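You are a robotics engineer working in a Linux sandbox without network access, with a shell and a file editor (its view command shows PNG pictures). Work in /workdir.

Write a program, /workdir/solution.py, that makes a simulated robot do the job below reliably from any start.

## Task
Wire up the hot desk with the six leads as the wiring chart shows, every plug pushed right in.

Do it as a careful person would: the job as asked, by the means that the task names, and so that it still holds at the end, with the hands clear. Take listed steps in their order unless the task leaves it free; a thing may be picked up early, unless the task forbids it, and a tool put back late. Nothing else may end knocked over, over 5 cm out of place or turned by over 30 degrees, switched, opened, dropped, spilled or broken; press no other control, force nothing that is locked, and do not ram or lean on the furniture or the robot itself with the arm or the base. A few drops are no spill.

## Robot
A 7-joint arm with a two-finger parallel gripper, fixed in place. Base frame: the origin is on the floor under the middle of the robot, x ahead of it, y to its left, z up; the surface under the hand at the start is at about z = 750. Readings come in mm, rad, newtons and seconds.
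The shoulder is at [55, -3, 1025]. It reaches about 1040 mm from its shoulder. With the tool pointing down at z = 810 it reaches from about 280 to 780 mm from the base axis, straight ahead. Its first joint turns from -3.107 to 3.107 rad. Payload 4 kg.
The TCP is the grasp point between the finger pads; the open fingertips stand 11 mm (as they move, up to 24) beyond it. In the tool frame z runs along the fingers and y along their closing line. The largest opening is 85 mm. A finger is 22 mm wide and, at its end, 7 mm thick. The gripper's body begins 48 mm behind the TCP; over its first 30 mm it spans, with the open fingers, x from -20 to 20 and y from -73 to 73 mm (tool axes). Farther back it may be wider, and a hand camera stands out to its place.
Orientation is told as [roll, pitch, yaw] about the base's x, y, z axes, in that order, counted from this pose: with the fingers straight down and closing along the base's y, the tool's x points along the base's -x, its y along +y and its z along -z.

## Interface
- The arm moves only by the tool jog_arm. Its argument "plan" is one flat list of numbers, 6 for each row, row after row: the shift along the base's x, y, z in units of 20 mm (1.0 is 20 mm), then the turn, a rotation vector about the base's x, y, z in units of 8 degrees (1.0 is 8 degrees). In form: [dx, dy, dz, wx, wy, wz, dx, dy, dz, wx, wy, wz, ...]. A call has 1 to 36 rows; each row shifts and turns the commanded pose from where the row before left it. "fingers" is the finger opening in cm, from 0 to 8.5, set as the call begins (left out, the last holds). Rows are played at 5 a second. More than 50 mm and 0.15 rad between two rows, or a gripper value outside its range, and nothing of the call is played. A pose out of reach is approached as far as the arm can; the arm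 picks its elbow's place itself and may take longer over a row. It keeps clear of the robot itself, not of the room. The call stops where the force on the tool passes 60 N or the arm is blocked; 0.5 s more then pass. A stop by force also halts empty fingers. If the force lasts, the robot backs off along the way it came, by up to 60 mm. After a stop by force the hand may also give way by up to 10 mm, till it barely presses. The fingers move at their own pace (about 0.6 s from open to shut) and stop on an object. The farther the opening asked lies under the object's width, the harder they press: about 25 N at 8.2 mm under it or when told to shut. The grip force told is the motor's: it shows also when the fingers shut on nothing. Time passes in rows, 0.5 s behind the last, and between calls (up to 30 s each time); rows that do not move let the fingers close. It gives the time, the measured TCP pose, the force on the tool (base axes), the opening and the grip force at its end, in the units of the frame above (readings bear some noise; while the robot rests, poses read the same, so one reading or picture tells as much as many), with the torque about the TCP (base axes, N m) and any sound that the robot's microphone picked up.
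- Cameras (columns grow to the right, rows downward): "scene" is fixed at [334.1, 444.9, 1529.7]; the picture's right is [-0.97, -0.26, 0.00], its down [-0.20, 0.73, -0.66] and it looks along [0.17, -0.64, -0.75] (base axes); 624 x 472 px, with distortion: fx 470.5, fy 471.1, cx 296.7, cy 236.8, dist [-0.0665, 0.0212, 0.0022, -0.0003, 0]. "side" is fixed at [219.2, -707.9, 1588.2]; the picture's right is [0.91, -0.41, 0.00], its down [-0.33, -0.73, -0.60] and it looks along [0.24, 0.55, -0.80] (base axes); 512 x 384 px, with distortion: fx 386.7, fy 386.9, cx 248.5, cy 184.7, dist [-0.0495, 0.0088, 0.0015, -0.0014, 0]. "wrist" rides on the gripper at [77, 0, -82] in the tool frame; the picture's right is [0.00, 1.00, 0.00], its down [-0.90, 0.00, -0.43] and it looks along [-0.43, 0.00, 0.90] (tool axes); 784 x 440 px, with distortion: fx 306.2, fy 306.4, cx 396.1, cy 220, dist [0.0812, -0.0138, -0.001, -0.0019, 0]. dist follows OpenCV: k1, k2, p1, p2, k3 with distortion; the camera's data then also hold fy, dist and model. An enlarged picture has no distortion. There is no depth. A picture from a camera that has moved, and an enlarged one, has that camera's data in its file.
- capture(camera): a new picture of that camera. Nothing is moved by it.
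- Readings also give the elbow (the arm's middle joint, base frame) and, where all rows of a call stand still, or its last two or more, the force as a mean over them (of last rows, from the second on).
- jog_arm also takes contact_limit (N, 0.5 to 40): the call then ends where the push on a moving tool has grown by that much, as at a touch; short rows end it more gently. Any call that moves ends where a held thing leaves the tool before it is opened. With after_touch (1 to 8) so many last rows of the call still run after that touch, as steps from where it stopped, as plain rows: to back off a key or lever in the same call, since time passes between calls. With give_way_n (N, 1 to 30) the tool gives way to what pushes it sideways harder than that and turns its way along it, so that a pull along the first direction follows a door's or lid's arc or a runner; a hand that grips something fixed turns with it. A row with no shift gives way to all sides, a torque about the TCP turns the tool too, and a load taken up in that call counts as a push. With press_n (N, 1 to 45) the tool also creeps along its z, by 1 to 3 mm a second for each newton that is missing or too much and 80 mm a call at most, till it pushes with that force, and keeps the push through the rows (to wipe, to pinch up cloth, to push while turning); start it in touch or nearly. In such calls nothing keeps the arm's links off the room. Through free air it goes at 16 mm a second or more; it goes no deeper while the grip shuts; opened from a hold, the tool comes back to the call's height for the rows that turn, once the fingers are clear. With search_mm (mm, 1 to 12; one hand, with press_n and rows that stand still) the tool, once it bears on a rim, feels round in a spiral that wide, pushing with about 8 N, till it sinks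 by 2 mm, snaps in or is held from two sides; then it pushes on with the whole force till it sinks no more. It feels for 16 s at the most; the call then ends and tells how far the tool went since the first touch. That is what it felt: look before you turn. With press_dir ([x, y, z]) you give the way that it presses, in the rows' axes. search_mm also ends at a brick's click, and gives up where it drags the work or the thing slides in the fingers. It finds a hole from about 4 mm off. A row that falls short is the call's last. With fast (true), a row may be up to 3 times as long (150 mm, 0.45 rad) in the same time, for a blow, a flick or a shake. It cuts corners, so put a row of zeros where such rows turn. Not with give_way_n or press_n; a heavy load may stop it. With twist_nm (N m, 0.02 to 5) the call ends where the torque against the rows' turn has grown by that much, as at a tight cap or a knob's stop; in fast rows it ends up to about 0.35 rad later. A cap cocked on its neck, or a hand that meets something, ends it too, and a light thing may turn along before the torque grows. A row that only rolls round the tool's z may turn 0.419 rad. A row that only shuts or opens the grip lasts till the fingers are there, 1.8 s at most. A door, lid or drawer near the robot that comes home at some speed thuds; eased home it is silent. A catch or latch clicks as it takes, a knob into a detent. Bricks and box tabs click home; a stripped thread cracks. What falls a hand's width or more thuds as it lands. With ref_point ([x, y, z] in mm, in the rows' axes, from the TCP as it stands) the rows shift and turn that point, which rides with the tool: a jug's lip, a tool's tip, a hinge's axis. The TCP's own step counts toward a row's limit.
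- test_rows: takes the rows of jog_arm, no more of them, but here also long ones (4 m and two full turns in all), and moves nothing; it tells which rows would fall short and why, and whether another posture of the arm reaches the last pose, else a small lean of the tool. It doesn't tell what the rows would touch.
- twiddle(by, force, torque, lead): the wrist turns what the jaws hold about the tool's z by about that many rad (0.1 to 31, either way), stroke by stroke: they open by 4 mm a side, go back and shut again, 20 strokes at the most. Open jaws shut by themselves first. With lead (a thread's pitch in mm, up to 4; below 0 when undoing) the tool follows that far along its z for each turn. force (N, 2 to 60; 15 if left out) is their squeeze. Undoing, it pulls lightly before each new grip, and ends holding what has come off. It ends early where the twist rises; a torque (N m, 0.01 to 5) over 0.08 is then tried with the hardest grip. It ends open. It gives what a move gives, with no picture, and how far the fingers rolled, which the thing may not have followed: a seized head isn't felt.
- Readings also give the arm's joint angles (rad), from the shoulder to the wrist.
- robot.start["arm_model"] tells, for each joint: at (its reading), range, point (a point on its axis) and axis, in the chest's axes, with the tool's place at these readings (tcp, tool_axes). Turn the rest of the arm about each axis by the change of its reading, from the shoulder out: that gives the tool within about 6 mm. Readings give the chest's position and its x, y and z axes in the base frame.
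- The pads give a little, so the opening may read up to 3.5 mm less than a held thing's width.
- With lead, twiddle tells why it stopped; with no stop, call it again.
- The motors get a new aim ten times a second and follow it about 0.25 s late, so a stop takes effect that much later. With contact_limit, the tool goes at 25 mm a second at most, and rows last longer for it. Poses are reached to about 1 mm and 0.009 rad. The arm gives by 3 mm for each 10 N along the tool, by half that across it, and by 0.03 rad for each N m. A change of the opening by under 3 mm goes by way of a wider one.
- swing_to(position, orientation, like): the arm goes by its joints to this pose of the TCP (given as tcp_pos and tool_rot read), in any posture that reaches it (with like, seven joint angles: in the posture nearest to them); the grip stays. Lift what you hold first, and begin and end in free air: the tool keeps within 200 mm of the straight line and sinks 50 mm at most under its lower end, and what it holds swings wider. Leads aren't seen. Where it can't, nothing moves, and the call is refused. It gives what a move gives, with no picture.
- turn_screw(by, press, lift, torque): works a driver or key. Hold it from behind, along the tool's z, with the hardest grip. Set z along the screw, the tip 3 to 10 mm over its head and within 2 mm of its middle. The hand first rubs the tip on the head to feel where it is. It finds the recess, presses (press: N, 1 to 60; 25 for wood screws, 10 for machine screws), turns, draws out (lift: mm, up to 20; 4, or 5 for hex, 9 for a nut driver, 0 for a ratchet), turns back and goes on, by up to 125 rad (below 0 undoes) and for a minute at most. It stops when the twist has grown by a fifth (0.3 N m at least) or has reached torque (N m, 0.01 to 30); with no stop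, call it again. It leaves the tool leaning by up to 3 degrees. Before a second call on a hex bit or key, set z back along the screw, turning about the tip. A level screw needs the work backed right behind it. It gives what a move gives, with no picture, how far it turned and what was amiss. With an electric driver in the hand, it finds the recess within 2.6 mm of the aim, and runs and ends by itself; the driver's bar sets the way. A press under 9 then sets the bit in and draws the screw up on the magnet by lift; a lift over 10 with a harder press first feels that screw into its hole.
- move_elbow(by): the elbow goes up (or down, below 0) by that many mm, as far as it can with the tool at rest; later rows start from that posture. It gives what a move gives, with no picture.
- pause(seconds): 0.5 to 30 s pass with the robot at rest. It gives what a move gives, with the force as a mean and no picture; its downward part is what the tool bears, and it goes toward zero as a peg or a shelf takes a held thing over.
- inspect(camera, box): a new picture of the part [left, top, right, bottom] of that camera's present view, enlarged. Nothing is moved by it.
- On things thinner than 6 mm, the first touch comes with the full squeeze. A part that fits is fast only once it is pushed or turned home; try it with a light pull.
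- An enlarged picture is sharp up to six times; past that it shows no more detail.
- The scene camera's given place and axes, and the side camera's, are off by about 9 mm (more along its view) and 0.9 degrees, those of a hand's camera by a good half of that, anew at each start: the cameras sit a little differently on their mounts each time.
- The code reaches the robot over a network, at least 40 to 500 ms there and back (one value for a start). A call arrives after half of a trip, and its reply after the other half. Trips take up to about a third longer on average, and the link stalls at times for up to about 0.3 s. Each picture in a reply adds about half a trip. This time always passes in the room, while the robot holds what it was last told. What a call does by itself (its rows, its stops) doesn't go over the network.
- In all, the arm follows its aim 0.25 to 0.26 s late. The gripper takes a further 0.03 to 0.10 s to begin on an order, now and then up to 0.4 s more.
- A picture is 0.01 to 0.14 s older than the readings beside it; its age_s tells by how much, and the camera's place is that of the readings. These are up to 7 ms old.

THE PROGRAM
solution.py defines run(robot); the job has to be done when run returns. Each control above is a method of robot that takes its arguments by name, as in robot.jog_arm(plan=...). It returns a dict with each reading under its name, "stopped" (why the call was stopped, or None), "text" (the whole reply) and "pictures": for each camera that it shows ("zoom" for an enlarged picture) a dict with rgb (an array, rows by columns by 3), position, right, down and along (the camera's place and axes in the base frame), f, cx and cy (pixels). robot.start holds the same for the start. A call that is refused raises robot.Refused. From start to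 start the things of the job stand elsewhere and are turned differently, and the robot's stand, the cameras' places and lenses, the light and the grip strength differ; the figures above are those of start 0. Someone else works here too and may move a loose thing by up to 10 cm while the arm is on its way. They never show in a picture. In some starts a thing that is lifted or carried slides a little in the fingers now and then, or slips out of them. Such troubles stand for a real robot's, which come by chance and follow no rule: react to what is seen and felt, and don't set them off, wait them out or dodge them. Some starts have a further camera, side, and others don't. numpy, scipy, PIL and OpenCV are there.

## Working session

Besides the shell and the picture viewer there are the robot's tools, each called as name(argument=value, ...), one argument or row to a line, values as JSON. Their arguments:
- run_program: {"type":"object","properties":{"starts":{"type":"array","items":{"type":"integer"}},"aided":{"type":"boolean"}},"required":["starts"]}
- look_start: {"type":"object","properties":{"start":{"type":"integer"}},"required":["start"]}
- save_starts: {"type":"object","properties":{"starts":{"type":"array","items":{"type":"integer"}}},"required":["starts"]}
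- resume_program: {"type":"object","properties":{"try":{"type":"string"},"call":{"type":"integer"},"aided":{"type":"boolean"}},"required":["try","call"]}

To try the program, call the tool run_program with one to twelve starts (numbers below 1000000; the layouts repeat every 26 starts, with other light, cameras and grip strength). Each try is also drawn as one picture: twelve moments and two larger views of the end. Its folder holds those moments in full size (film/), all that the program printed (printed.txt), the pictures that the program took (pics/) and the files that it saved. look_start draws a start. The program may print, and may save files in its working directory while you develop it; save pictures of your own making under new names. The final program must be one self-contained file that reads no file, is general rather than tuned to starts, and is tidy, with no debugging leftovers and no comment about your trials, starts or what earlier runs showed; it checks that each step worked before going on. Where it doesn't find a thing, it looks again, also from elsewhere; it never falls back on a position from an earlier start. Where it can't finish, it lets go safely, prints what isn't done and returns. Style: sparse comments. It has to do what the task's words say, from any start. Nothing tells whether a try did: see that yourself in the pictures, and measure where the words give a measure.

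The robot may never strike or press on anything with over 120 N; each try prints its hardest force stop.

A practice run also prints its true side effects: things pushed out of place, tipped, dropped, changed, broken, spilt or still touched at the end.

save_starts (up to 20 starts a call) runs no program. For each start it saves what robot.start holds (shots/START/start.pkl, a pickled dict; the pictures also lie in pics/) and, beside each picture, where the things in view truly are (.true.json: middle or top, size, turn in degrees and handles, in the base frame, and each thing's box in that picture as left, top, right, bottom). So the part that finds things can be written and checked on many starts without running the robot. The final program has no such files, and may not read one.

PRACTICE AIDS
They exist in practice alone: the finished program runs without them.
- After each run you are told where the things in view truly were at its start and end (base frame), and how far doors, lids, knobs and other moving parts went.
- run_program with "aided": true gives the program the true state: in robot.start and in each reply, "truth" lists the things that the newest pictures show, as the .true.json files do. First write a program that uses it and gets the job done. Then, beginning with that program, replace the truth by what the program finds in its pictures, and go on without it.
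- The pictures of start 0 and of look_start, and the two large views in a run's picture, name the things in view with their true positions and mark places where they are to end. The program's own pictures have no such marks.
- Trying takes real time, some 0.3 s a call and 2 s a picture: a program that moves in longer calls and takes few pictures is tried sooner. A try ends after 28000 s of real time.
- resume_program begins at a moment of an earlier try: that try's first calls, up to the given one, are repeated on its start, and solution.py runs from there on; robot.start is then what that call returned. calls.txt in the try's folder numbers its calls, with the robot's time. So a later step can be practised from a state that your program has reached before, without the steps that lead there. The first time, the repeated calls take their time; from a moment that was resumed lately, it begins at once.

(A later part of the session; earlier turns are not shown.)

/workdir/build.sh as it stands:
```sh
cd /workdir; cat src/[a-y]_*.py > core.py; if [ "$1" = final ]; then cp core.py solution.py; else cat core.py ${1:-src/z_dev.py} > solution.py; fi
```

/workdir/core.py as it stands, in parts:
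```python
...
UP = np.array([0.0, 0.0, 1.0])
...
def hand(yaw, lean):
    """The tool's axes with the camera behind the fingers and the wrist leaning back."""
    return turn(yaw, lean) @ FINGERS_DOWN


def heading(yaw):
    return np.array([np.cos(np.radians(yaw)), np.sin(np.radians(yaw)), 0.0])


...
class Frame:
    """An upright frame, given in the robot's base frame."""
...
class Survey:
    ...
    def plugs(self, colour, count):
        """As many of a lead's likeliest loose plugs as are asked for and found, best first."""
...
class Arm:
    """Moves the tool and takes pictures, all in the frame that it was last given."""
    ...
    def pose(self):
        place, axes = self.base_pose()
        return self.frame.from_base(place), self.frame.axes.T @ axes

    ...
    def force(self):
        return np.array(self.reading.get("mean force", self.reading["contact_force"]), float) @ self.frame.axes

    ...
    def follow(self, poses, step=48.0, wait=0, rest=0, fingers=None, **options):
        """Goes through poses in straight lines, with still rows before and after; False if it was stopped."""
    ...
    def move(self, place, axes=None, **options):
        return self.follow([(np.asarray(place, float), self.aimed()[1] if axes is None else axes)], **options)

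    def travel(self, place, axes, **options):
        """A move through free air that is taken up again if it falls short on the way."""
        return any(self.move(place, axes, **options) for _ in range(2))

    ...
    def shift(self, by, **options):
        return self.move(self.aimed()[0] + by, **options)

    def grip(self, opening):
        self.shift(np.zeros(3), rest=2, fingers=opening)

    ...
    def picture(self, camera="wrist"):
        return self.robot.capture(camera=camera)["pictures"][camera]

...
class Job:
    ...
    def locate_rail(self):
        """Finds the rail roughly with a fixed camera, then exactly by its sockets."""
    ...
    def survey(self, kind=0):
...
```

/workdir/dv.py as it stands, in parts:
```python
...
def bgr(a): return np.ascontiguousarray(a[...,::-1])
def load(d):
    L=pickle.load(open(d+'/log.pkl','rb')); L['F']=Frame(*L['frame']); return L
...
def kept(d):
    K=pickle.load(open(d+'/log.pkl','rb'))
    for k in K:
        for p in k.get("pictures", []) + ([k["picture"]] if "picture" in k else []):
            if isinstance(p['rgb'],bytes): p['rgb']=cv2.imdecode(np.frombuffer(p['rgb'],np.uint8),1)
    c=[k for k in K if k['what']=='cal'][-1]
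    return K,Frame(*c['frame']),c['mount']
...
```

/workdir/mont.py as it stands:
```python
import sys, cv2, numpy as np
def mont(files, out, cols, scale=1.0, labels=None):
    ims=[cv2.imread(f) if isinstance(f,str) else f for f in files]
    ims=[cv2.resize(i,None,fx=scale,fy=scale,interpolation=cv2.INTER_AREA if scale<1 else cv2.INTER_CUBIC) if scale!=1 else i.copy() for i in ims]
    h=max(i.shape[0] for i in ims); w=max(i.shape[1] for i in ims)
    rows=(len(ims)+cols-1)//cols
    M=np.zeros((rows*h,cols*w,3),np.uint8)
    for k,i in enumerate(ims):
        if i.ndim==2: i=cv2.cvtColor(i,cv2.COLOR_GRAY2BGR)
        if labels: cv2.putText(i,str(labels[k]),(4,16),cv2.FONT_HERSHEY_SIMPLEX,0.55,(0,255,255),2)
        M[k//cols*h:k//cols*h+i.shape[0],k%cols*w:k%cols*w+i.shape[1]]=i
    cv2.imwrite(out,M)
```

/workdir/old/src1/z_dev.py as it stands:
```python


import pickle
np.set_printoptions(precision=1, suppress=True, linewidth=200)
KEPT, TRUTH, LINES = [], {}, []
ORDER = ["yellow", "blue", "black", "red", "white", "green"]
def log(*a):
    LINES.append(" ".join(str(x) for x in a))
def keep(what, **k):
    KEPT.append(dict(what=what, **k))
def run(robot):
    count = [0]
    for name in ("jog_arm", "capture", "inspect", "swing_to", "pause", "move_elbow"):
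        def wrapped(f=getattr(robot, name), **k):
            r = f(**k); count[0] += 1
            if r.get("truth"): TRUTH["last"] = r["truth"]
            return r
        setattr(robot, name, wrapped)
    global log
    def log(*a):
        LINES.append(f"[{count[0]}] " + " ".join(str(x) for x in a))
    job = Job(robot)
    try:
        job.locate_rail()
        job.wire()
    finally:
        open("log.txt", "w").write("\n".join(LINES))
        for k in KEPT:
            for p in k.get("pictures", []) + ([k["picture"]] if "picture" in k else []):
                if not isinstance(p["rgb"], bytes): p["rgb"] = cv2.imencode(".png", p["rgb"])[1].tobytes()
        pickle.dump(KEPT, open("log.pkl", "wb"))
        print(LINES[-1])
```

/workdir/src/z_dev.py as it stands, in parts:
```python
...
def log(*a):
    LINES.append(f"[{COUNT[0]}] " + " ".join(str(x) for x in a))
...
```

View /workdir/v/seq.png

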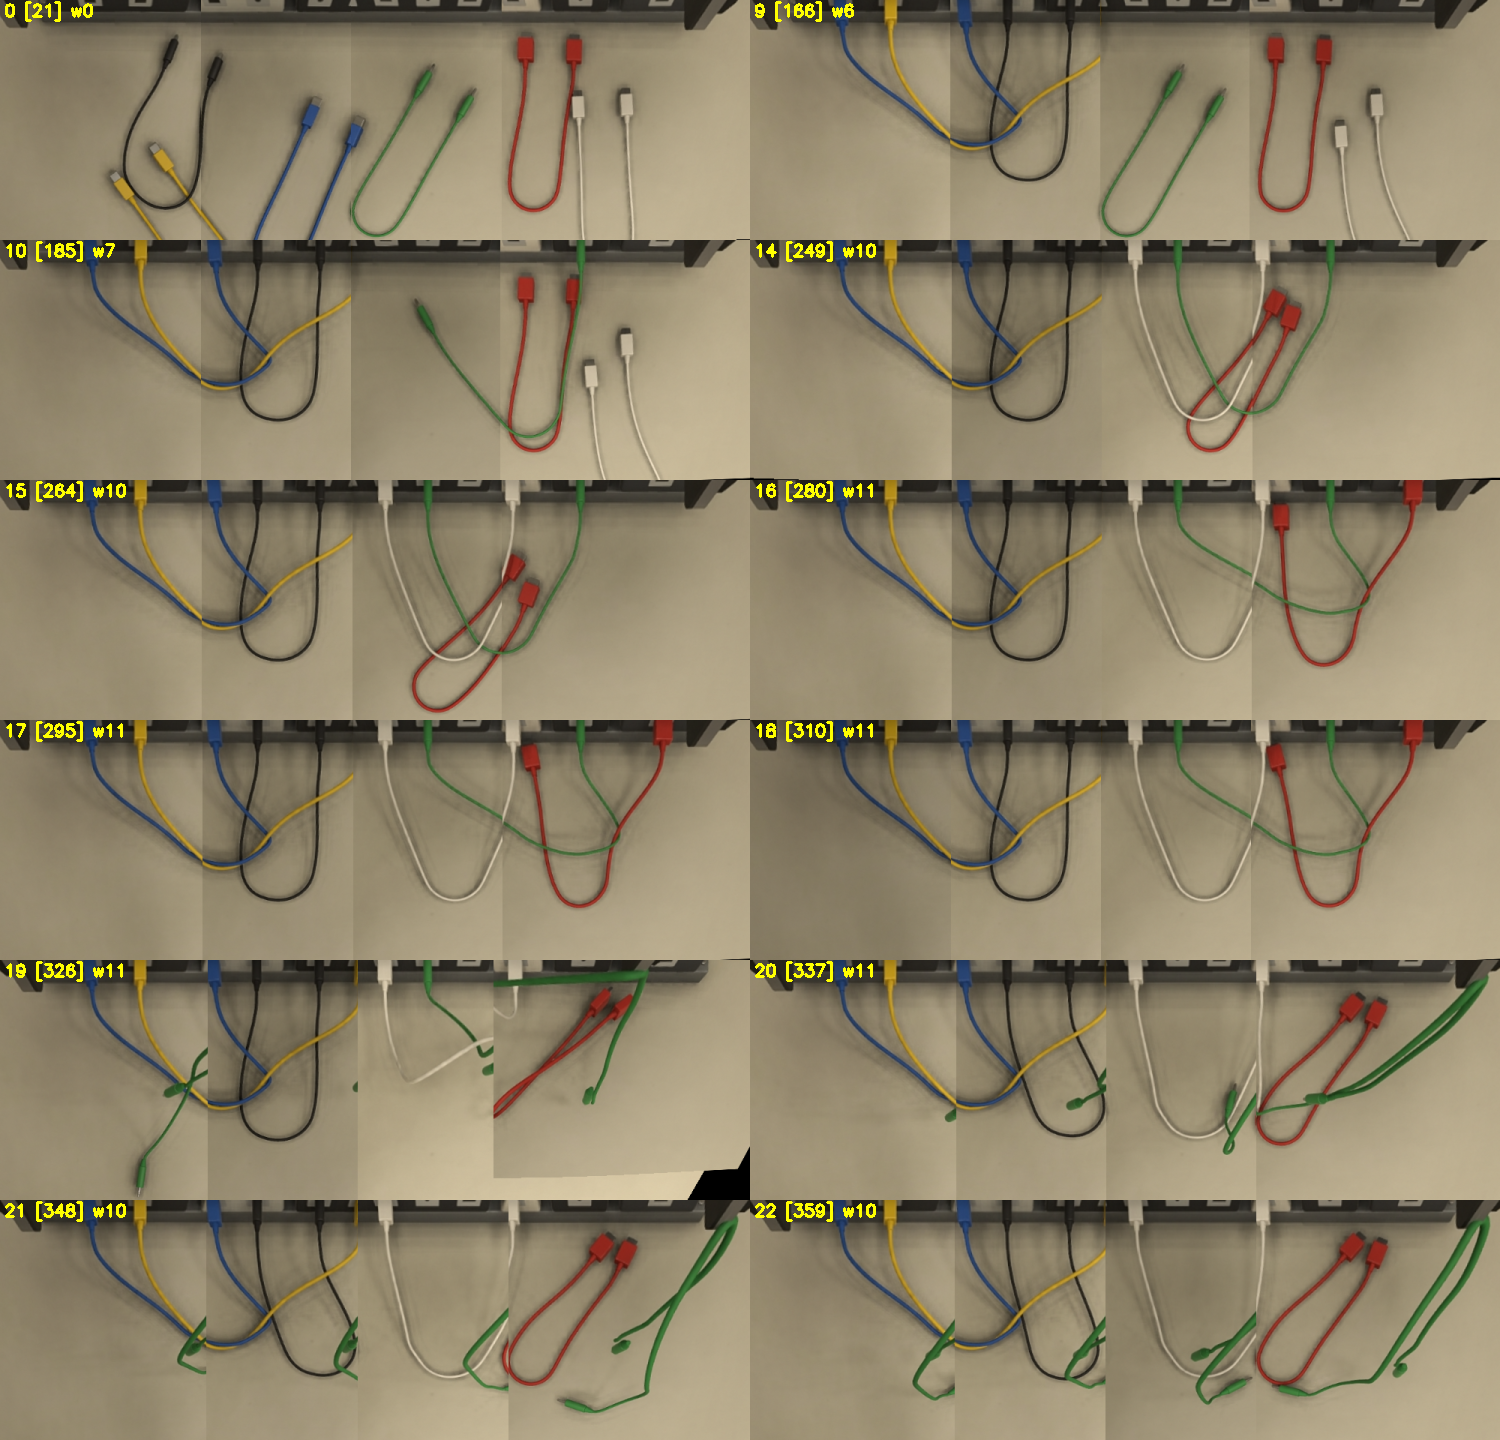

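```bash
cd /workdir && cat > st.py <<'E'
import re,sys,glob,ast
for d in sys.argv[1:]:
    L=open(d+'/log.txt').read().split('\n')
    sv=None; out=[]
    ev=[]
    for l in L:
        if '] survey ' in l:
            n=int(l.split()[2]); s={c:ast.literal_eval(v) for c,v in re.findall(r'(\w+):(\[[^\]]*\])',l)}
            ev.append(('s',n,s))
        elif 'PULL' in l: ev.append(('p',l))
        elif 'dragged' in l or 'LANDED' in l: ev.append(('d',l))
    for i,e in enumerate(ev):
        if e[0]=='p':
            l=e[1]; c=l.split()[2]
            before=[x for x in ev[:i] if x[0]=='s'][-1]; after=[x for x in ev[i:] if x[0]=='s']
            if not after or ev[i+1][0]!='d' or 'LANDED' in ev[i+1][1]: continue
            f=lambda s:[round(float(v)) for v in re.findall(r'-?\d+\.?\d*',s)]
            pos=f(l.split(c,1)[1].split('{')[0].split('set(')[0])
            goal=f(re.search(r"'goal': array\((.*?)\)",l).group(1))+f(re.search(r"'yaw': (\S+),",l).group(1))
            merit=re.search(r"'merit': (\S+),",l).group(1); back=f(re.search(r"'back': (\S+),",l).group(1))[0]
            blk=re.search(r"(\{'[a-z', ]*\}|set\(\))",l).group(1).replace("'","")
            A=after[0][2].get(c,[])
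            a=min(A,key=lambda p:abs(p[0]-goal[0])+abs(p[1]-goal[1]))[:3] if A else None
            print(d[-7:],before[1],c,'2nd' if len(before[2][c])==1 else '1st',pos,blk,'m',merit,'bk',back,'->',goal,'got',a,'miss',f(ev[i+1][1].split('dragged')[1])[:2])
E
python st.py runs/017_start{1,3,4,5,6,8,10,11,12,13,14} | tr -d ',' ; grep -hE "SETBACK|LOOSE|NOT THERE|short|LANDED" runs/017_start{1,3,5,6,8,10,11,12,13,14}/log.txt | grep -v "changed by" | cut -c1-150
```

```text
_start1 2 black 1st [-156 224 3] {black} m 9.6 bk 37 -> [-166 194 4] got (-166 191 -1) miss [0 0]
_start1 4 black 2nd [-133 258 44] {blue} m 8.0 bk 37 -> [-133 206 6] got (-128 224 41) miss [2 3]
_start1 5 black 2nd [-129 225 42] {blue} m 17.5 bk 0 -> [-99 185 0] got (-93 194 21) miss [0 2]
_start1 7 yellow 1st [-172 332 -12] {blue} m 10.5 bk 0 -> [-162 312 0] got (-162 312 -8) miss [-1 0]
_start1 14 red 1st [-26 -220 -18] set() m 3.6 bk 37 -> [-74 -208 0] got (-57 -216 -7) miss [-2 2]
_start1 16 red 2nd [-26 -163 10] {white} m -1.0 bk 122 -> [-173 -184 0] got (-221 -90 77) miss [20 -2]
_start1 17 red 2nd [-222 -90 77] {white} m 12.9 bk 37 -> [-215 -173 7] got (-167 -145 27) miss [1 0]
_start1 18 red 2nd [-168 -146 27] {white} m 18.8 bk 37 -> [-214 -210 4] got (-94 -194 -8) miss [-1 0]
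_start3 11 white 2nd [-41 -295 -43] set() m 7.3 bk 37 -> [-71 -289 0] got (-82 -307 -45) miss [0 1]
_start4 3 blue 2nd [-69 165 -33] {black} m 1.4 bk 132 -> [-146 175 0] got (-202 206 -67) miss [28 17]
_start4 4 blue 2nd [-203 206 -67] {black} m 11.3 bk 14 -> [-104 279 0] got (-102 280 0) miss [0 0]
_start4 8 white 1st [-114 -251 0] {red} m 7.6 bk 37 -> [-154 -270 2] got (-152 -267 0) miss [0 0]
_start4 13 red 1st [-26 -250 -24] {green} m -3.0 bk 47 -> [-77 -202 -27] got (-73 -201 -21) miss [1 0]
_start4 14 red 1st [-74 -202 -22] {red} m -2.7 bk 37 -> [-124 -182 -22] got (-122 -185 -20) miss [1 -2]
_start4 16 red 2nd [-28 -188 2] {white} m 8.6 bk 37 -> [-78 -217 4] got (-26 -188 11) miss [0 -1]
_start4 17 red 2nd [-26 -188 12] {white} m 0.5 bk 37 -> [-86 -215 2] got (-24 -182 14) miss [0 0]
_start4 18 red 2nd [-25 -182 14] {white} m -6.7 bk 37 -> [-105 -251 16] got (-25 -279 -38) miss [2 1]
_start5 2 blue 1st [-63 90 23] {black} m 3.7 bk 37 -> [-80 67 2] got (-72 67 10) miss [0 0]
_start5 4 blue 2nd [-153 142 -48] {black} m 6.9 bk 46 -> [-164 113 -13] got (-163 162 -55) miss [0 0]
_start5 5 blue 2nd [-164 163 -56] {black} m 11.9 bk 41 -> [-143 238 -9] got (-135 217 -48) miss [-1 4]
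_start5 7 yellow 1st [-30 374 0] set() m 7.0 bk 37 -> [-80 355 1] got (-77 353 0) miss [2 1]
_start5 14 white 1st [-168 -298 23] {red} m 9.8 bk 0 -> [-188 -308 0] got (-184 -307 10) miss [2 1]
_start6 2 black 1st [-154 228 22] {black} m 9.5 bk 37 -> [-152 198 4] got (-151 197 7) miss [-1 0]
_start6 4 black 2nd [-154 265 53] {blue} m 7.6 bk 37 -> [-150 210 6] got (-148 224 45) miss [1 -2]
_start6 12 white 1st [-111 -326 -7] {red} m 7.0 bk 37 -> [-141 -344 -5] got (-140 -344 -5) miss [0 0]
_start8 9 blue 1st [-122 -86 -20] {black green} m 2.5 bk 47 -> [-190 -52 -3] got (-187 -49 0) miss [-1 -1]
_start8 12 blue 2nd [-162 138 -70] {black yellow} m -8.4 bk 107 -> [-191 127 -6] got (-228 193 -73) miss [37 37]
_start8 15 white 2nd [-178 -261 6] {red} m 2.8 bk 37 -> [-228 -245 -1] got (-233 -263 -54) miss [0 0]
start10 4 yellow 1st [-94 382 -11] {blue} m 5.7 bk 42 -> [-154 408 -2] got (-147 400 -13) miss [-1 0]
start10 6 yellow 2nd [-122 233 36] {blue} m 10.8 bk 7 -> [-141 209 0] got (-151 225 45) miss [-2 0]
start10 10 green 1st [-45 -87 -3] {red} m 9.9 bk 7 -> [-75 -57 0] got (-74 -55 3) miss [0 1]
start10 13 white 1st [-167 -290 -26] {black red} m 6.9 bk 37 -> [-214 -284 0] got (-212 -284 -3) miss [0 -1]
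start11 10 white 1st [-56 -342 27] {red} m 5.3 bk 42 -> [-110 -370 1] got (-99 -356 15) miss [0 0]
start12 4 yellow 1st [-188 330 36] {blue} m 8.8 bk 37 -> [-125 433 23] got (-128 441 45) miss [1 1]
start12 11 white 1st [-119 -281 -12] {red} m 2.3 bk 92 -> [-88 -283 0] got (-90 -287 -2) miss [0 0]
start12 13 white 2nd [-97 -323 -63] {red} m 7.0 bk 37 -> [-75 -292 -38] got (-76 -290 -40) miss [0 1]
start12 15 blue 2nd [-29 144 -34] set() m 4.8 bk 37 -> [-83 146 1] got (-103 116 -53) miss [-2 0]
start12 16 blue 2nd [-103 116 -53] {black yellow} m 0.7 bk 37 -> [-112 160 -26] got (-119 151 -53) miss [0 1]
start13 9 red 2nd [-73 -137 43] {green} m 8.3 bk 37 -> [-133 -142 -1] got (-156 -98 65) miss [-1 -3]
start14 2 blue 1st [-77 108 28] {black} m 5.6 bk 42 -> [-132 70 3] got (-109 118 35) miss [0 0]
start14 3 blue 1st [-109 119 36] {black} m -0.8 bk 137 -> [-76 178 17] got (-79 198 33) miss [1 -2]
start14 4 blue 1st [-79 198 33] {black} m 4.0 bk 82 -> [-210 277 -12] got (-117 212 27) miss [89 -88]
start14 5 blue 1st [-118 213 27] {black} m 28.7 bk 0 -> [-98 253 0] got (-96 255 23) miss [0 2]
start14 11 yellow 1st [-170 221 -4] {blue black} m 4.6 bk 52 -> [-210 270 -6] got (-210 273 -3) miss [0 0]
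start14 15 blue 2nd [-36 39 -34] {yellow} m -40.2 bk 139 -> [-57 68 -35] got (-84 64 -68) miss [1 0]
[366] LOOSE PHONE NET [0.3 0.1 0.2] [-1.5  0.5 -0.2] 
[376] LOOSE OUTLET DATA [0.2 0.1 0.3] [0.3 1.  0.6] 
[381] LOOSE OUTLET POWER [ 0.5  0.2 -0.2] [ 0.3 -1.6  0.3] 
[386] LOOSE DOCK POWER [0.2 0.  0.3] [-0.8  0.3 -0.2] 
[391] LOOSE DOCK LAN [ 0.2 -0.1  0.1] [-0.6  0.7  1. ] 
[396] LOOSE DOCK USB [ 0.3 -0.1  0.2] [-0.7 -0.3  0.2] 
[406] LOOSE DOCK VIDEO [ 0.2 -0.1  0.1] [-0.7  0.4 -0.2] 
[421] LOOSE MONITOR VIDEO [ 1.8 -0.5  0.4] [-1.2  1.   2. ] 
[248] LOOSE PHONE NET [1.  0.2 0.4] [-2.  -0.2 -0.6] 
[253] LOOSE PHONE PC [ 0.3 -0.2  0.3] [-1.5  0.3 -0.7] 
[258] LOOSE OUTLET DATA [0.2 0.1 0.3] [ 1.  -0.6  0.9] 
[263] LOOSE OUTLET POWER [0.4 0.  0.3] [ 0.1 -1.1  0.5] 
[273] LOOSE DOCK LAN [1.2 0.2 0.5] [-1.1 -0.6  0.6] 
[305] LOOSE PHONE PC [0.4 0.2 0.3] [-0.4 -0.6  0.5] 
[315] LOOSE OUTLET POWER [ 0.3 -0.1  0.1] [-2.1  0.4  0.3] 
[330] LOOSE DOCK USB [ 0.2 -0.1  0.1] [-0.3  1.   0.5] 
[340] LOOSE DOCK VIDEO [ 0.2 -0.2  0.1] [-0.8  0.2  0.6] 
[355] LOOSE MONITOR VIDEO [ 0.5 -0.4  0.1] [-0.4  0.4 -0.6] 
[282] LOOSE PHONE NET [0.4 0.  0.4] [-0.3 -0.8 -0.2] 
[292] LOOSE OUTLET DATA [-0.   0.1  0. ] [-0.8  1.1  2.5] 
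[297] LOOSE OUTLET POWER [ 0.4  0.  -0.1] [-0.3 -0.2  0.3] 
[109] SETBACK
[238] LANDED HIGH [-0.6  0.7  3.5]
[330] LOOSE PHONE NET [ 1.1 -0.2  0.7] [-2.9 -0.7  0.6] 
[335] LOOSE PHONE PC [ 0.1 -0.1  0. ] [-1.3  0.3  0.4] 
[340] LOOSE OUTLET DATA [0.4 0.3 0.2] [-0.3 -0.1  0.2] 
[350] LOOSE DOCK POWER [ 1.3 -0.3  0.4] [-0.4  1.3  0.7] 
[355] LOOSE DOCK LAN [0.2 0.1 0.2] [-1.3 -0.2 -0.1] 
[360] LOOSE DOCK USB [ 0.5 -0.2  0.4] [-0.9 -0.6 -0.1] 
[375] LOOSE READER USB [0.4 0.  0.2] [-1.2 -0.4 -1.1] 
[279] LOOSE PHONE NET [0.5 0.2 0.3] [-1.   0.  -0.2] 
[284] LOOSE PHONE PC [ 0.4 -0.2  0.4] [-1.4 -0.3 -1. ] 
[289] LOOSE OUTLET DATA [ 0.5 -0.   0.3] [-0.4  0.5  0.1] 
[294] LOOSE OUTLET POWER [ 0.4 -0.   0.2] [ 0.6 -0.6  0. ] 
[299] LOOSE DOCK POWER [ 0.7 -0.2 -0.4] [1.1 0.2 1. ] 
[304] LOOSE DOCK LAN [ 0.3 -0.   0.4] [ 0.2 -0.5  0.9] 
[309] LOOSE DOCK USB [ 0.4 -0.1  0.7] [ 0.7 -1.5  0.5] 
[314] LOOSE DOCK AUDIO [ 0.7  0.1 -1. ] [-0.8 -0.4 -0.3] 
[319] LOOSE DOCK VIDEO [ 0.5 -0.3  0.4] [-1.9 -0.6 -0.2] 
[324] LOOSE READER USB [ 0.2 -0.2  0.3] [-1.  -0.4  0.2] 
[272] LOOSE DOCK POWER [ 0.5 -0.2  0.2] [-0.6  0.  -1.1] 
[282] LOOSE DOCK USB [ 0.4 -0.1  0.3] [-1.2  0.7 -0.2] 
[292] LOOSE DOCK VIDEO [ 0.1 -0.2  0.3] [ 0.6 -0.9  1. ] 
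[297] LOOSE READER USB [ 0.1 -0.1  0.1] [-1.3  2.8  0.4] 
[307] LOOSE MONITOR VIDEO [ 0.3 -0.1  0.3] [-1.7  1.2 -0.3] 
[73] LANDED HIGH [ 0.8 -0.3  4. ]
[318] LOOSE READER USB [ 0.2 -0.2  0.3] [-1.7  0.1 -0.1] 
[328] LOOSE DOCK AUDIO [ 0.3 -0.1  0.3] [-0.1  0.6  0.5] 
[333] LOOSE DOCK USB [ 0.4 -0.1  0.3] [0.5 1.5 0.1] 
[338] LOOSE DOCK LAN [0.1 0.2 0.1] [-1.1  0.4  0.1] 
[348] LOOSE OUTLET POWER [ 1.6 -0.3  0.3] [ 0.4  0.3 -0.4] 
[358] LOOSE PHONE PC [0.1 0.1 0.3] [-1.6 -0.6 -0.1] 
[246] LOOSE PHONE NET [0.4 0.1 0.4] [-0.1 -0.4  0.7] 
[251] LOOSE PHONE PC [ 0.3 -0.1  0.4] [-2.1  1.3 -0.4] 
[266] LOOSE DOCK POWER [ 0.9 -0.1 -0.5] [-0.2 -1.2  0.1] 
[276] LOOSE DOCK USB [ 0.3 -0.   0.3] [-1.3 -1.3  0.4] 
[281] LOOSE DOCK AUDIO [0.4 0.1 0.1] [-0.6 -0.9 -0.3] 
[291] LOOSE READER USB [ 0.3 -0.1  0.4] [-0.8 -0.2 -0.1] 
[301] LOOSE MONITOR VIDEO [ 0.4 -0.3  0.4] [-0.4  0.1 -0.1] 
[276] LANDED HIGH [1.2 0.8 6.3]
[288] LANDED HIGH [ 0.4 -1.1  3.4]
[300] LANDED HIGH [ 0.7 -1.1  3.6]
[375] LOOSE MONITOR VIDEO [0.3 0.  0.3] [-0.2  1.5  0.3] 
[390] LOOSE DOCK VIDEO [ 0.5 -0.4 -0.1] [-0.   0.6  0.5] 
[395] LOOSE DOCK AUDIO [0.2 0.1 0.3] [-0.7  0.3 -0.2] 
[405] LOOSE DOCK LAN [1.1 0.3 0.2] [-0.8 -0.2  0. ] 
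[420] LOOSE OUTLET DATA [ 0.8  0.  -0.5] [ 0.  -0.1  0. ] 
[425] LOOSE PHONE PC [0.4 0.1 0.3] [-0.3 -0.8  0.1] 
[430] LOOSE PHONE NET [ 0.3 -0.3  0.1] [0.4 0.5 0.5] 
```

```bash
cd /workdir && ls runs/017_start4/pics | sed -n '86,100p' | tr '\n' ' '; ls runs/017_start4/film; python - <<'E'
from dv import *
K,F,m=kept('runs/017_start4')
S=[k for k in K if k['what']=='survey']
ims=[bgr(p['rgb']) for p in S[19]['pictures']]+[bgr(p['rgb']) for p in S[20]['pictures'][:2]]
mont(ims,'v/a.png',2,0.9,[str(i) for i in range(6)])
E
```

```text
181_wrist.png 183_wrist.json 183_wrist.png 185_wrist.json 185_wrist.png 195_wrist.json 195_wrist.png 197_wrist.json 197_wrist.png 199_wrist.json 199_wrist.png 201_wrist.json 201_wrist.png 216_wrist.json 216_wrist.png 00_0s.png
01_49s.png
02_103s.png
03_156s.png
04_219s.png
05_309s.png
06_485s.png
07_673s.png
08_841s.png
09_985s.png
10_1227s.png
11_1386s.png
```

View /workdir/v/a.png

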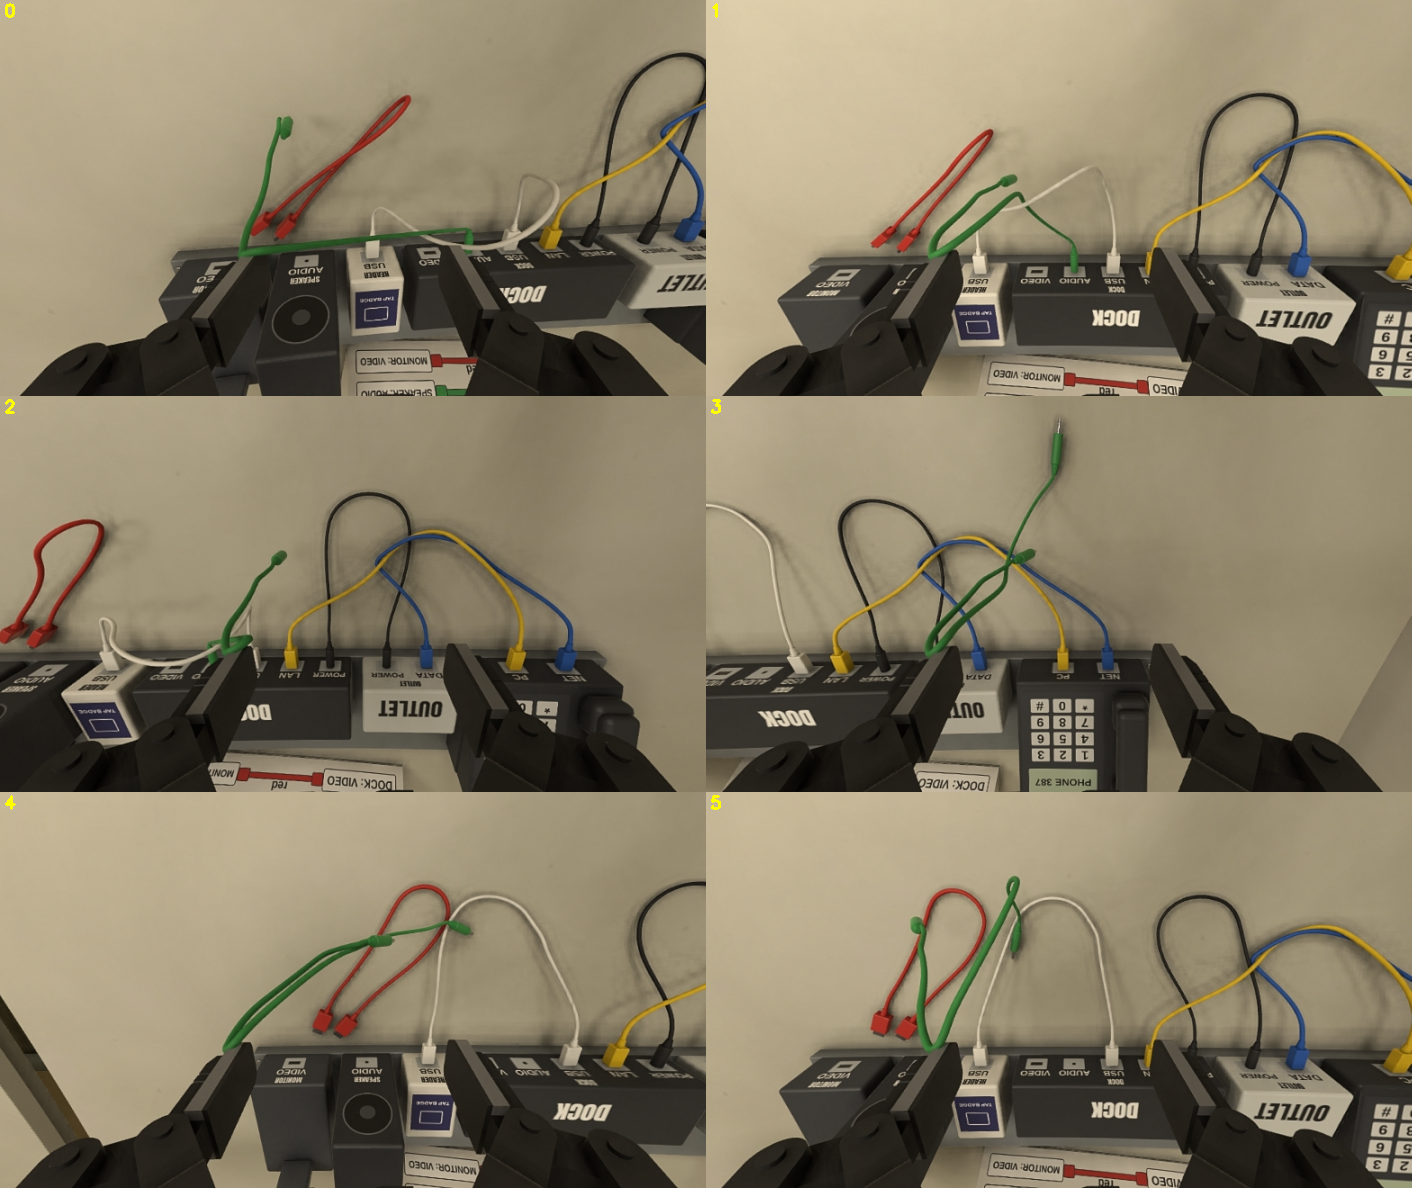

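```bash
cd /workdir && cat > src/z_res.py <<'E'


import pickle
np.set_printoptions(precision=1, suppress=True, linewidth=200, legacy="1.25")
def log(*a): print(*a)
def resumed(robot, d):
    c = [k for k in pickle.load(open("/workdir/runs/" + d + "/log.pkl", "rb")) if k["what"] == "cal"][-1]
    now = robot.start
    robot.start = {**c["start"], **now}
    arm = Arm(robot)
    arm.frame, arm.mount = Frame(*c["frame"]), c["mount"]
    return arm
def snap(arm, name):
    p = arm.picture()
    cv2.imwrite(f"s_{name}.png", p["rgb"][..., ::-1])
    print(name, arm.pose()[0], arm.force(), arm.reading["opening"], arm.reading["stopped"])
def run(robot):
    arm = resumed(robot, "017_start4")
    snap(arm, "0")
    place, axes = arm.pose()
    arm.follow([(place + UP * 7, axes), (place + [-80, -70, 7], axes)], step=4, contact_limit=2.5)
    snap(arm, "1")
    arm.shift(UP * (place[2] + 2 - arm.pose()[0][2]), step=4, contact_limit=3)
    snap(arm, "2")
    arm.grip(13)
    snap(arm, "3")
    for k in range(4):
        arm.shift(-axes[:, 2] * 20, step=10, rest=1)
        snap(arm, str(4 + k))
E
bash build.sh src/z_res.py; sed -n 1,3p runs/017_start4/calls.txt
```

```text
1 15.8 s swing_to
2 18.2 s jog_arm
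3 18.4 s capture
```

resume_program(
  try="017_start4",
  call=314,
)

```text
start 4: the program ran to its end; ended at 716 s after 15 calls; force stops 0; side effects: none; picture: runs/018_start4/film.png
truly, at the start (base frame, mm): black lead middle [223.0, 470.0, 753.0]; black plug middle [317.0, 555.0, 756.0], turned -67.0 degrees; black plug middle [343.0, 496.0, 756.0], turned -67.0 degrees; blue lead middle [284.0, 288.0, 753.0]; blue plug middle [389.0, 364.0, 756.0], turned -69.0 degrees; blue plug middle [413.0, 304.0, 756.0], turned -69.0 degrees; yellow lead middle [156.0, 342.0, 753.0]; yellow plug middle [145.0, 472.0, 756.0], turned -9.0 degrees; yellow plug middle [208.0, 461.0, 756.0], turned -9.0 degrees; white lead middle [589.0, 5.0, 752.0]; white plug middle [649.0, 118.0, 755.0], turned -42.0 degrees; white plug middle [696.0, 75.0, 755.0], turned -42.0 degrees; green lead middle [415.0, 225.0, 752.0]; green plug middle [530.0, 289.0, 755.0], turned -75.0 degrees; green plug middle [546.0, 227.0, 755.0], turned -75.0 degrees; red lead middle [579.0, 121.0, 753.0]
truly, at the end (base frame, mm): black lead middle [346.0, 400.0, 769.0]; black plug middle [420.0, 489.0, 792.0], turned -45.0 degrees; black plug middle [472.0, 437.0, 792.0], turned -45.0 degrees; blue lead middle [234.0, 484.0, 765.0]; blue plug middle [264.0, 647.0, 792.0], turned -45.0 degrees; blue plug middle [390.0, 447.0, 757.0], turned -75.0 degrees; yellow lead middle [159.0, 338.0, 753.0]; yellow plug middle [145.0, 472.0, 756.0], turned -9.0 degrees; yellow plug middle [246.0, 444.0, 756.0], turned -26.0 degrees; white lead middle [589.0, 5.0, 752.0]; white plug middle [649.0, 118.0, 755.0], turned -42.0 degrees; white plug middle [696.0, 75.0, 755.0],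 turned -42.0 degrees; green lead middle [415.0, 225.0, 752.0]; green plug middle [530.0, 289.0, 755.0], turned -75.0 degrees; green plug middle [546.0, 227.0, 755.0], turned -75.0 degrees; red lead middle [579.0, 121.0, 753.0]
0 [ -77.7 -210.1   39.5] [-0.  -0.1 -0.1] 0.2 None
1 [-157.3 -278.4   46.7] [-0.4  0.7  0.4] 0.2 None
2 [-157.1 -278.8   41.6] [ 1.2 -0.4 -0.8] 0.2 None
3 [-157.1 -278.8   41.8] [0.1 0.1 0.1] 12.7 None
4 [-163.5 -279.3   61. ] [-0.5  0.4 -0.4] 12.7 None
5 [-168.6 -281.3   79.6] [-0.1  0.1 -0.1] 12.7 None
6 [-173.4 -282.3   98.2] [-1.1  0.1 -0.9] 12.7 None
7 [-179.5 -282.4  118.1] [-0.4 -0.3  0. ] 12.7 None
```

```bash
cd /workdir && python - <<'E'
from dv import *
K,F,m=kept('runs/017_start4')
S=[k for k in K if k['what']=='survey']
P=[S[19]['pictures'][0],S[19]['pictures'][2],S[19]['pictures'][3],S[20]['pictures'][0],S[24]['pictures'][0],S[30]['pictures'][1]]
ims=[cv2.resize(np.clip(bgr(p['rgb'])[245:365,190:330].astype(float)*1.7,0,255).astype(np.uint8),None,fx=3.2,fy=3.2,interpolation=cv2.INTER_CUBIC) for p in P]
mont(ims,'v/a.png',3,1,[str(i) for i in range(6)])
E
```

```text
(no output)
```

View /workdir/v/a.png

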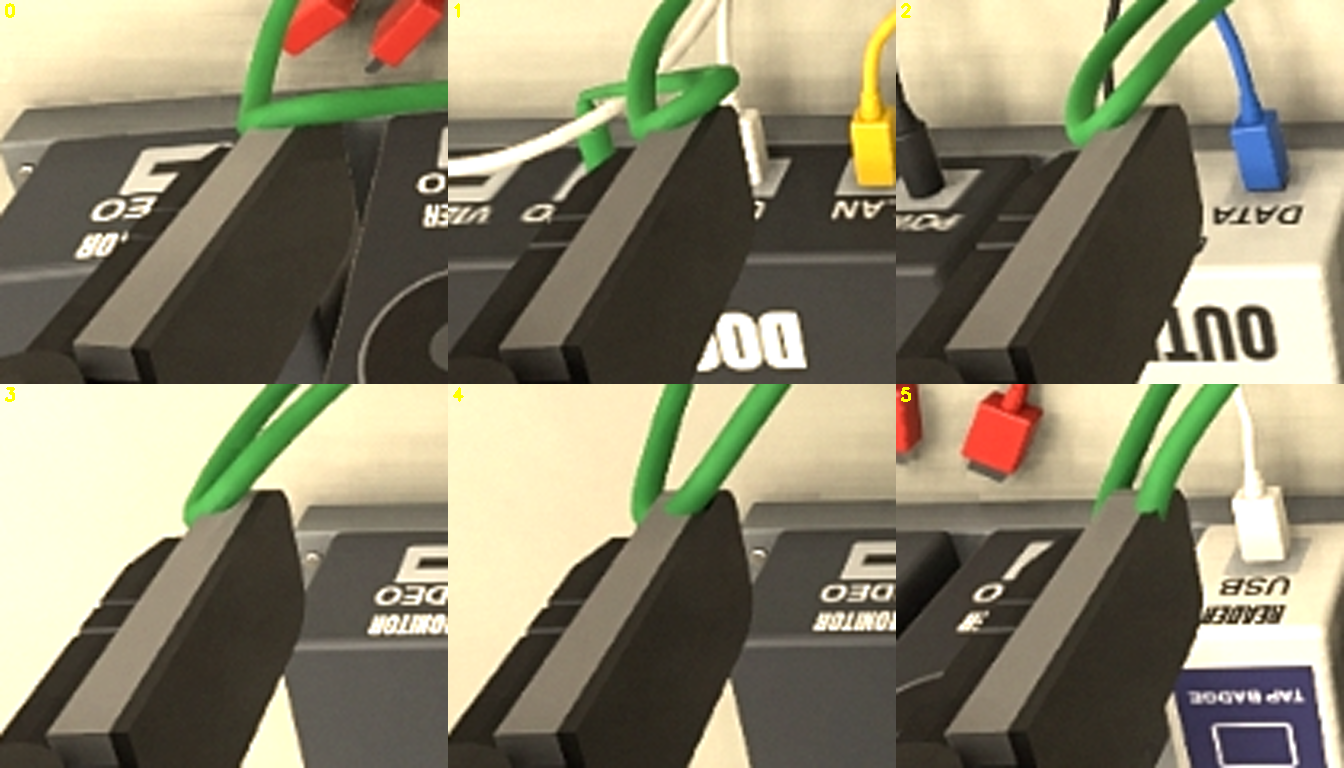

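```bash
cd /workdir && cat > src/z_exp.py <<'E'


np.set_printoptions(precision=1, suppress=True, linewidth=200, legacy="1.25")
COUNT, KEPT = [0], []
def log(*a): pass
def keep(*a, **k): pass
def green_at_tips(p):
    rgb = p["rgb"].astype(int)
    g = rgb[..., 1] - np.maximum(rgb[..., 0], rgb[..., 2]) > 25
    cx = int(p["cx"])
    return int(g[262:300, cx - 170:cx - 110].sum()), int(g[262:300, cx + 110:cx + 170].sum())
def run(robot):
    job = Job(robot); job.locate_rail(); arm = job.arm
    n = 0
    for depth in (1.0, -2.0, -5.0):
        for delta in (0, 50, 90):
            for shear in (0, 1):
                n += 1
                plug = min(job.survey().plugs["green"], key=lambda p: abs(p.yaw))
                spot, yaw = np.r_[plug.course[12 + n % 5, :2], 0], plug.course[14, 2]
                yaw = yaw + (delta if yaw < 0 else -delta)
                axes = hand(yaw, 15)
                corner = axes @ [10.5, 2 + 3.5, 23.7]
                place = spot + UP * depth - corner
                arm.travel(place + UP * 40, axes, fingers=4)
                arm.move(place + UP * 9, step=8)
                arm.move(place, step=3, rest=2)
                f = arm.force(); miss = arm.pose()[0] - place
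                if shear: arm.shift(heading(yaw) * -8, step=3)
                arm.grip(13)
                arm.shift(UP * 90, step=15, rest=1, fingers=13)
                arm.shift([0, 60, 40], rest=2, fingers=85)
                p = arm.picture(); a = green_at_tips(p)
                cv2.imwrite(f"s_{n}.png", p["rgb"][..., ::-1])
                print(n, depth, delta, shear, f, miss[2].round(1), a)
                if max(a) > 60:
                    arm.shift([0, 150, 30], rest=2)
                    p = arm.picture(); a = green_at_tips(p)
                    if max(a) > 60:
                        print("STUCK"); return
E
bash build.sh src/z_exp.py
```

```text
(no output)
```

run_program(
  starts=[11,3],
)

```text
start 11: the program ran to its end; ended at 491 s after 292 calls; force stops 0; side effects: none; picture: runs/019_start11/film.png
truly, at the start (base frame, mm): black lead middle [421.0, 123.0, 752.0]; black plug middle [550.0, 129.0, 756.0], turned -102.0 degrees; black plug middle [537.0, 67.0, 756.0], turned -102.0 degrees; blue lead middle [368.0, -45.0, 753.0]; blue plug middle [479.0, 24.0, 756.0], turned -72.0 degrees; blue plug middle [498.0, -37.0, 756.0], turned -72.0 degrees; yellow lead middle [344.0, 236.0, 753.0]; yellow plug middle [472.0, 258.0, 756.0], turned -94.0 degrees; yellow plug middle [467.0, 195.0, 756.0], turned -94.0 degrees; white lead middle [457.0, -556.0, 752.0]; white plug middle [550.0, -467.0, 755.0], turned -61.0 degrees; white plug middle [581.0, -523.0, 755.0], turned -61.0 degrees; green lead middle [405.0, -157.0, 752.0]; green plug middle [525.0, -105.0, 755.0], turned -81.0 degrees; green plug middle [535.0, -168.0, 755.0], turned -81.0 degrees; red lead middle [453.0, -283.0, 753.0]
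truly, at the end (base frame, mm): black lead middle [421.0, 123.0, 752.0]; black plug middle [550.0, 129.0, 756.0], turned -102.0 degrees; black plug middle [537.0, 67.0, 756.0], turned -102.0 degrees; blue lead middle [368.0, -45.0, 753.0]; blue plug middle [479.0, 24.0, 756.0], turned -72.0 degrees; blue plug middle [498.0, -37.0, 756.0], turned -72.0 degrees; yellow lead middle [344.0, 236.0, 753.0]; yellow plug middle [472.0, 258.0, 756.0], turned -94.0 degrees; yellow plug middle [467.0, 195.0, 756.0], turned -94.0 degrees; white lead middle [457.0, -556.0, 752.0]; white plug middle [550.0, -467.0, 755.0], turned -61.0 degrees; white plug middle [581.0, -523.0, 755.0], turned -61.0 degrees; green lead middle [398.0, -121.0, 758.0]; green plug middle [524.0, -92.0, 755.0], turned -84.0 degrees; green plug middle [520.0, -159.0, 755.0], turned -93.0 degrees; red lead middle [453.0, -283.0, 753.0]
1 1.0 0 0 [-1.4  0.5  7.1] 1.8 (0, 0)
2 1.0 0 1 [-0.4  0.2  5.7] 2.0 (0, 0)
3 1.0 50 0 [ 0.3 -0.5  4.8] 2.2 (0, 0)
4 1.0 50 1 [-0.4 -0.9  2.2] 2.1 (0, 0)
5 1.0 90 0 [0.1 1.3 5.4] 1.9 (0, 0)
6 1.0 90 1 [-1.9  1.5  6.5] 1.6 (0, 0)
7 -2.0 0 0 [-1.2  2.  12.7] 4.1 (0, 0)
8 -2.0 0 1 [-3.4 -0.4 11.6] 4.2 (0, 0)
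9 -2.0 50 0 [-2.6  1.9 14.3] 4.4 (0, 0)
10 -2.0 50 1 [-1.9  0.9 12.2] 4.3 (0, 0)
11 -2.0 90 0 [-2.2  0.1 18. ] 4.7 (0, 0)
12 -2.0 90 1 [-0.4  1.4 14.7] 3.7 (0, 0)
13 -5.0 0 0 [-2.9  2.5 20.6] 6.8 (0, 0)
14 -5.0 0 1 [-2.3  2.9 19.6] 6.5 (5, 0)
15 -5.0 50 0 [-2.4  2.7 20.7] 6.1 (0, 0)
16 -5.0 50 1 [-3.3  1.4 20.3] 6.3 (0, 0)
17 -5.0 90 0 [ 1.3  1.2 19. ] 6.0 (0, 0)
18 -5.0 90 1 [-5.5  0.7 22. ] 7.5 (0, 0)

start 3: the program ran to its end; ended at 574 s after 292 calls; force stops 0; side effects: none; picture: runs/019_start3/film.png
truly, at the start (base frame, mm): black lead middle [333.0, 15.0, 752.0]; black plug middle [458.0, -14.0, 756.0], turned -117.0 degrees; black plug middle [429.0, -71.0, 756.0], turned -117.0 degrees; blue lead middle [378.0, -195.0, 753.0]; blue plug middle [501.0, -153.0, 756.0], turned -86.0 degrees; blue plug middle [506.0, -217.0, 756.0], turned -86.0 degrees; yellow lead middle [430.0, 89.0, 753.0]; yellow plug middle [560.0, 96.0, 756.0], turned -101.0 degrees; yellow plug middle [547.0, 33.0, 756.0], turned -101.0 degrees; white lead middle [422.0, -645.0, 752.0]; white plug middle [504.0, -546.0, 755.0], turned -54.0 degrees; white plug middle [541.0, -597.0, 755.0], turned -54.0 degrees; green lead middle [353.0, -303.0, 752.0]; green plug middle [476.0, -258.0, 755.0], turned -84.0 degrees; green plug middle [482.0, -322.0, 755.0], turned -84.0 degrees; red lead middle [360.0, -439.0, 753.0]
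truly, at the end (base frame, mm): black lead middle [333.0, 15.0, 752.0]; black plug middle [458.0, -14.0, 756.0], turned -117.0 degrees; black plug middle [429.0, -71.0, 756.0], turned -117.0 degrees; blue lead middle [378.0, -195.0, 753.0]; blue plug middle [501.0, -153.0, 756.0], turned -86.0 degrees; blue plug middle [506.0, -217.0, 756.0], turned -86.0 degrees; yellow lead middle [430.0, 89.0, 753.0]; yellow plug middle [560.0, 96.0, 756.0], turned -101.0 degrees; yellow plug middle [547.0, 33.0, 756.0], turned -101.0 degrees; white lead middle [422.0, -645.0, 752.0]; white plug middle [504.0, -546.0, 755.0], turned -54.0 degrees; white plug middle [541.0, -597.0, 755.0], turned -54.0 degrees; green lead middle [337.0, -291.0, 756.0]; green plug middle [452.0, -260.0, 755.0], turned -89.0 degrees; green plug middle [473.0, -318.0, 755.0], turned -96.0 degrees; red lead middle [360.0, -439.0, 753.0]
1 1.0 0 0 [-0.7  0.7  3.4] 2.2 (0, 0)
2 1.0 0 1 [-0.3  0.8  2.9] 2.4 (0, 0)
3 1.0 50 0 [-0.   0.4  4.2] 2.3 (0, 0)
4 1.0 50 1 [1.1 0.6 2.7] 2.4 (0, 0)
5 1.0 90 0 [-0.4  0.2  5. ] 2.7 (0, 0)
6 1.0 90 1 [0.1 0.3 3.4] 2.2 (0, 0)
7 -2.0 0 0 [-1.7  2.   9.1] 4.6 (0, 0)
8 -2.0 0 1 [-2.7  0.9  9.9] 4.4 (0, 0)
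9 -2.0 50 0 [-1.1  1.9 13.5] 4.2 (0, 0)
10 -2.0 50 1 [-1.9  0.5 12. ] 4.3 (0, 0)
11 -2.0 90 0 [-0.3  4.  16.3] 4.7 (0, 0)
12 -2.0 90 1 [-3.7  1.8 13.5] 5.4 (0, 0)
13 -5.0 0 0 [-2.6  2.2 16.4] 7.1 (0, 0)
14 -5.0 0 1 [ 0.9 -0.2 12.4] 7.2 (0, 0)
15 -5.0 50 0 [-2.   1.9 13.3] 7.2 (0, 0)
16 -5.0 50 1 [ 0.2  0.9 12.8] 7.6 (0, 0)
17 -5.0 90 0 [-1.3  3.  11.5] 8.3 (0, 0)
18 -5.0 90 1 [-1.   0.7 13.2] 7.7 (0, 0)
```

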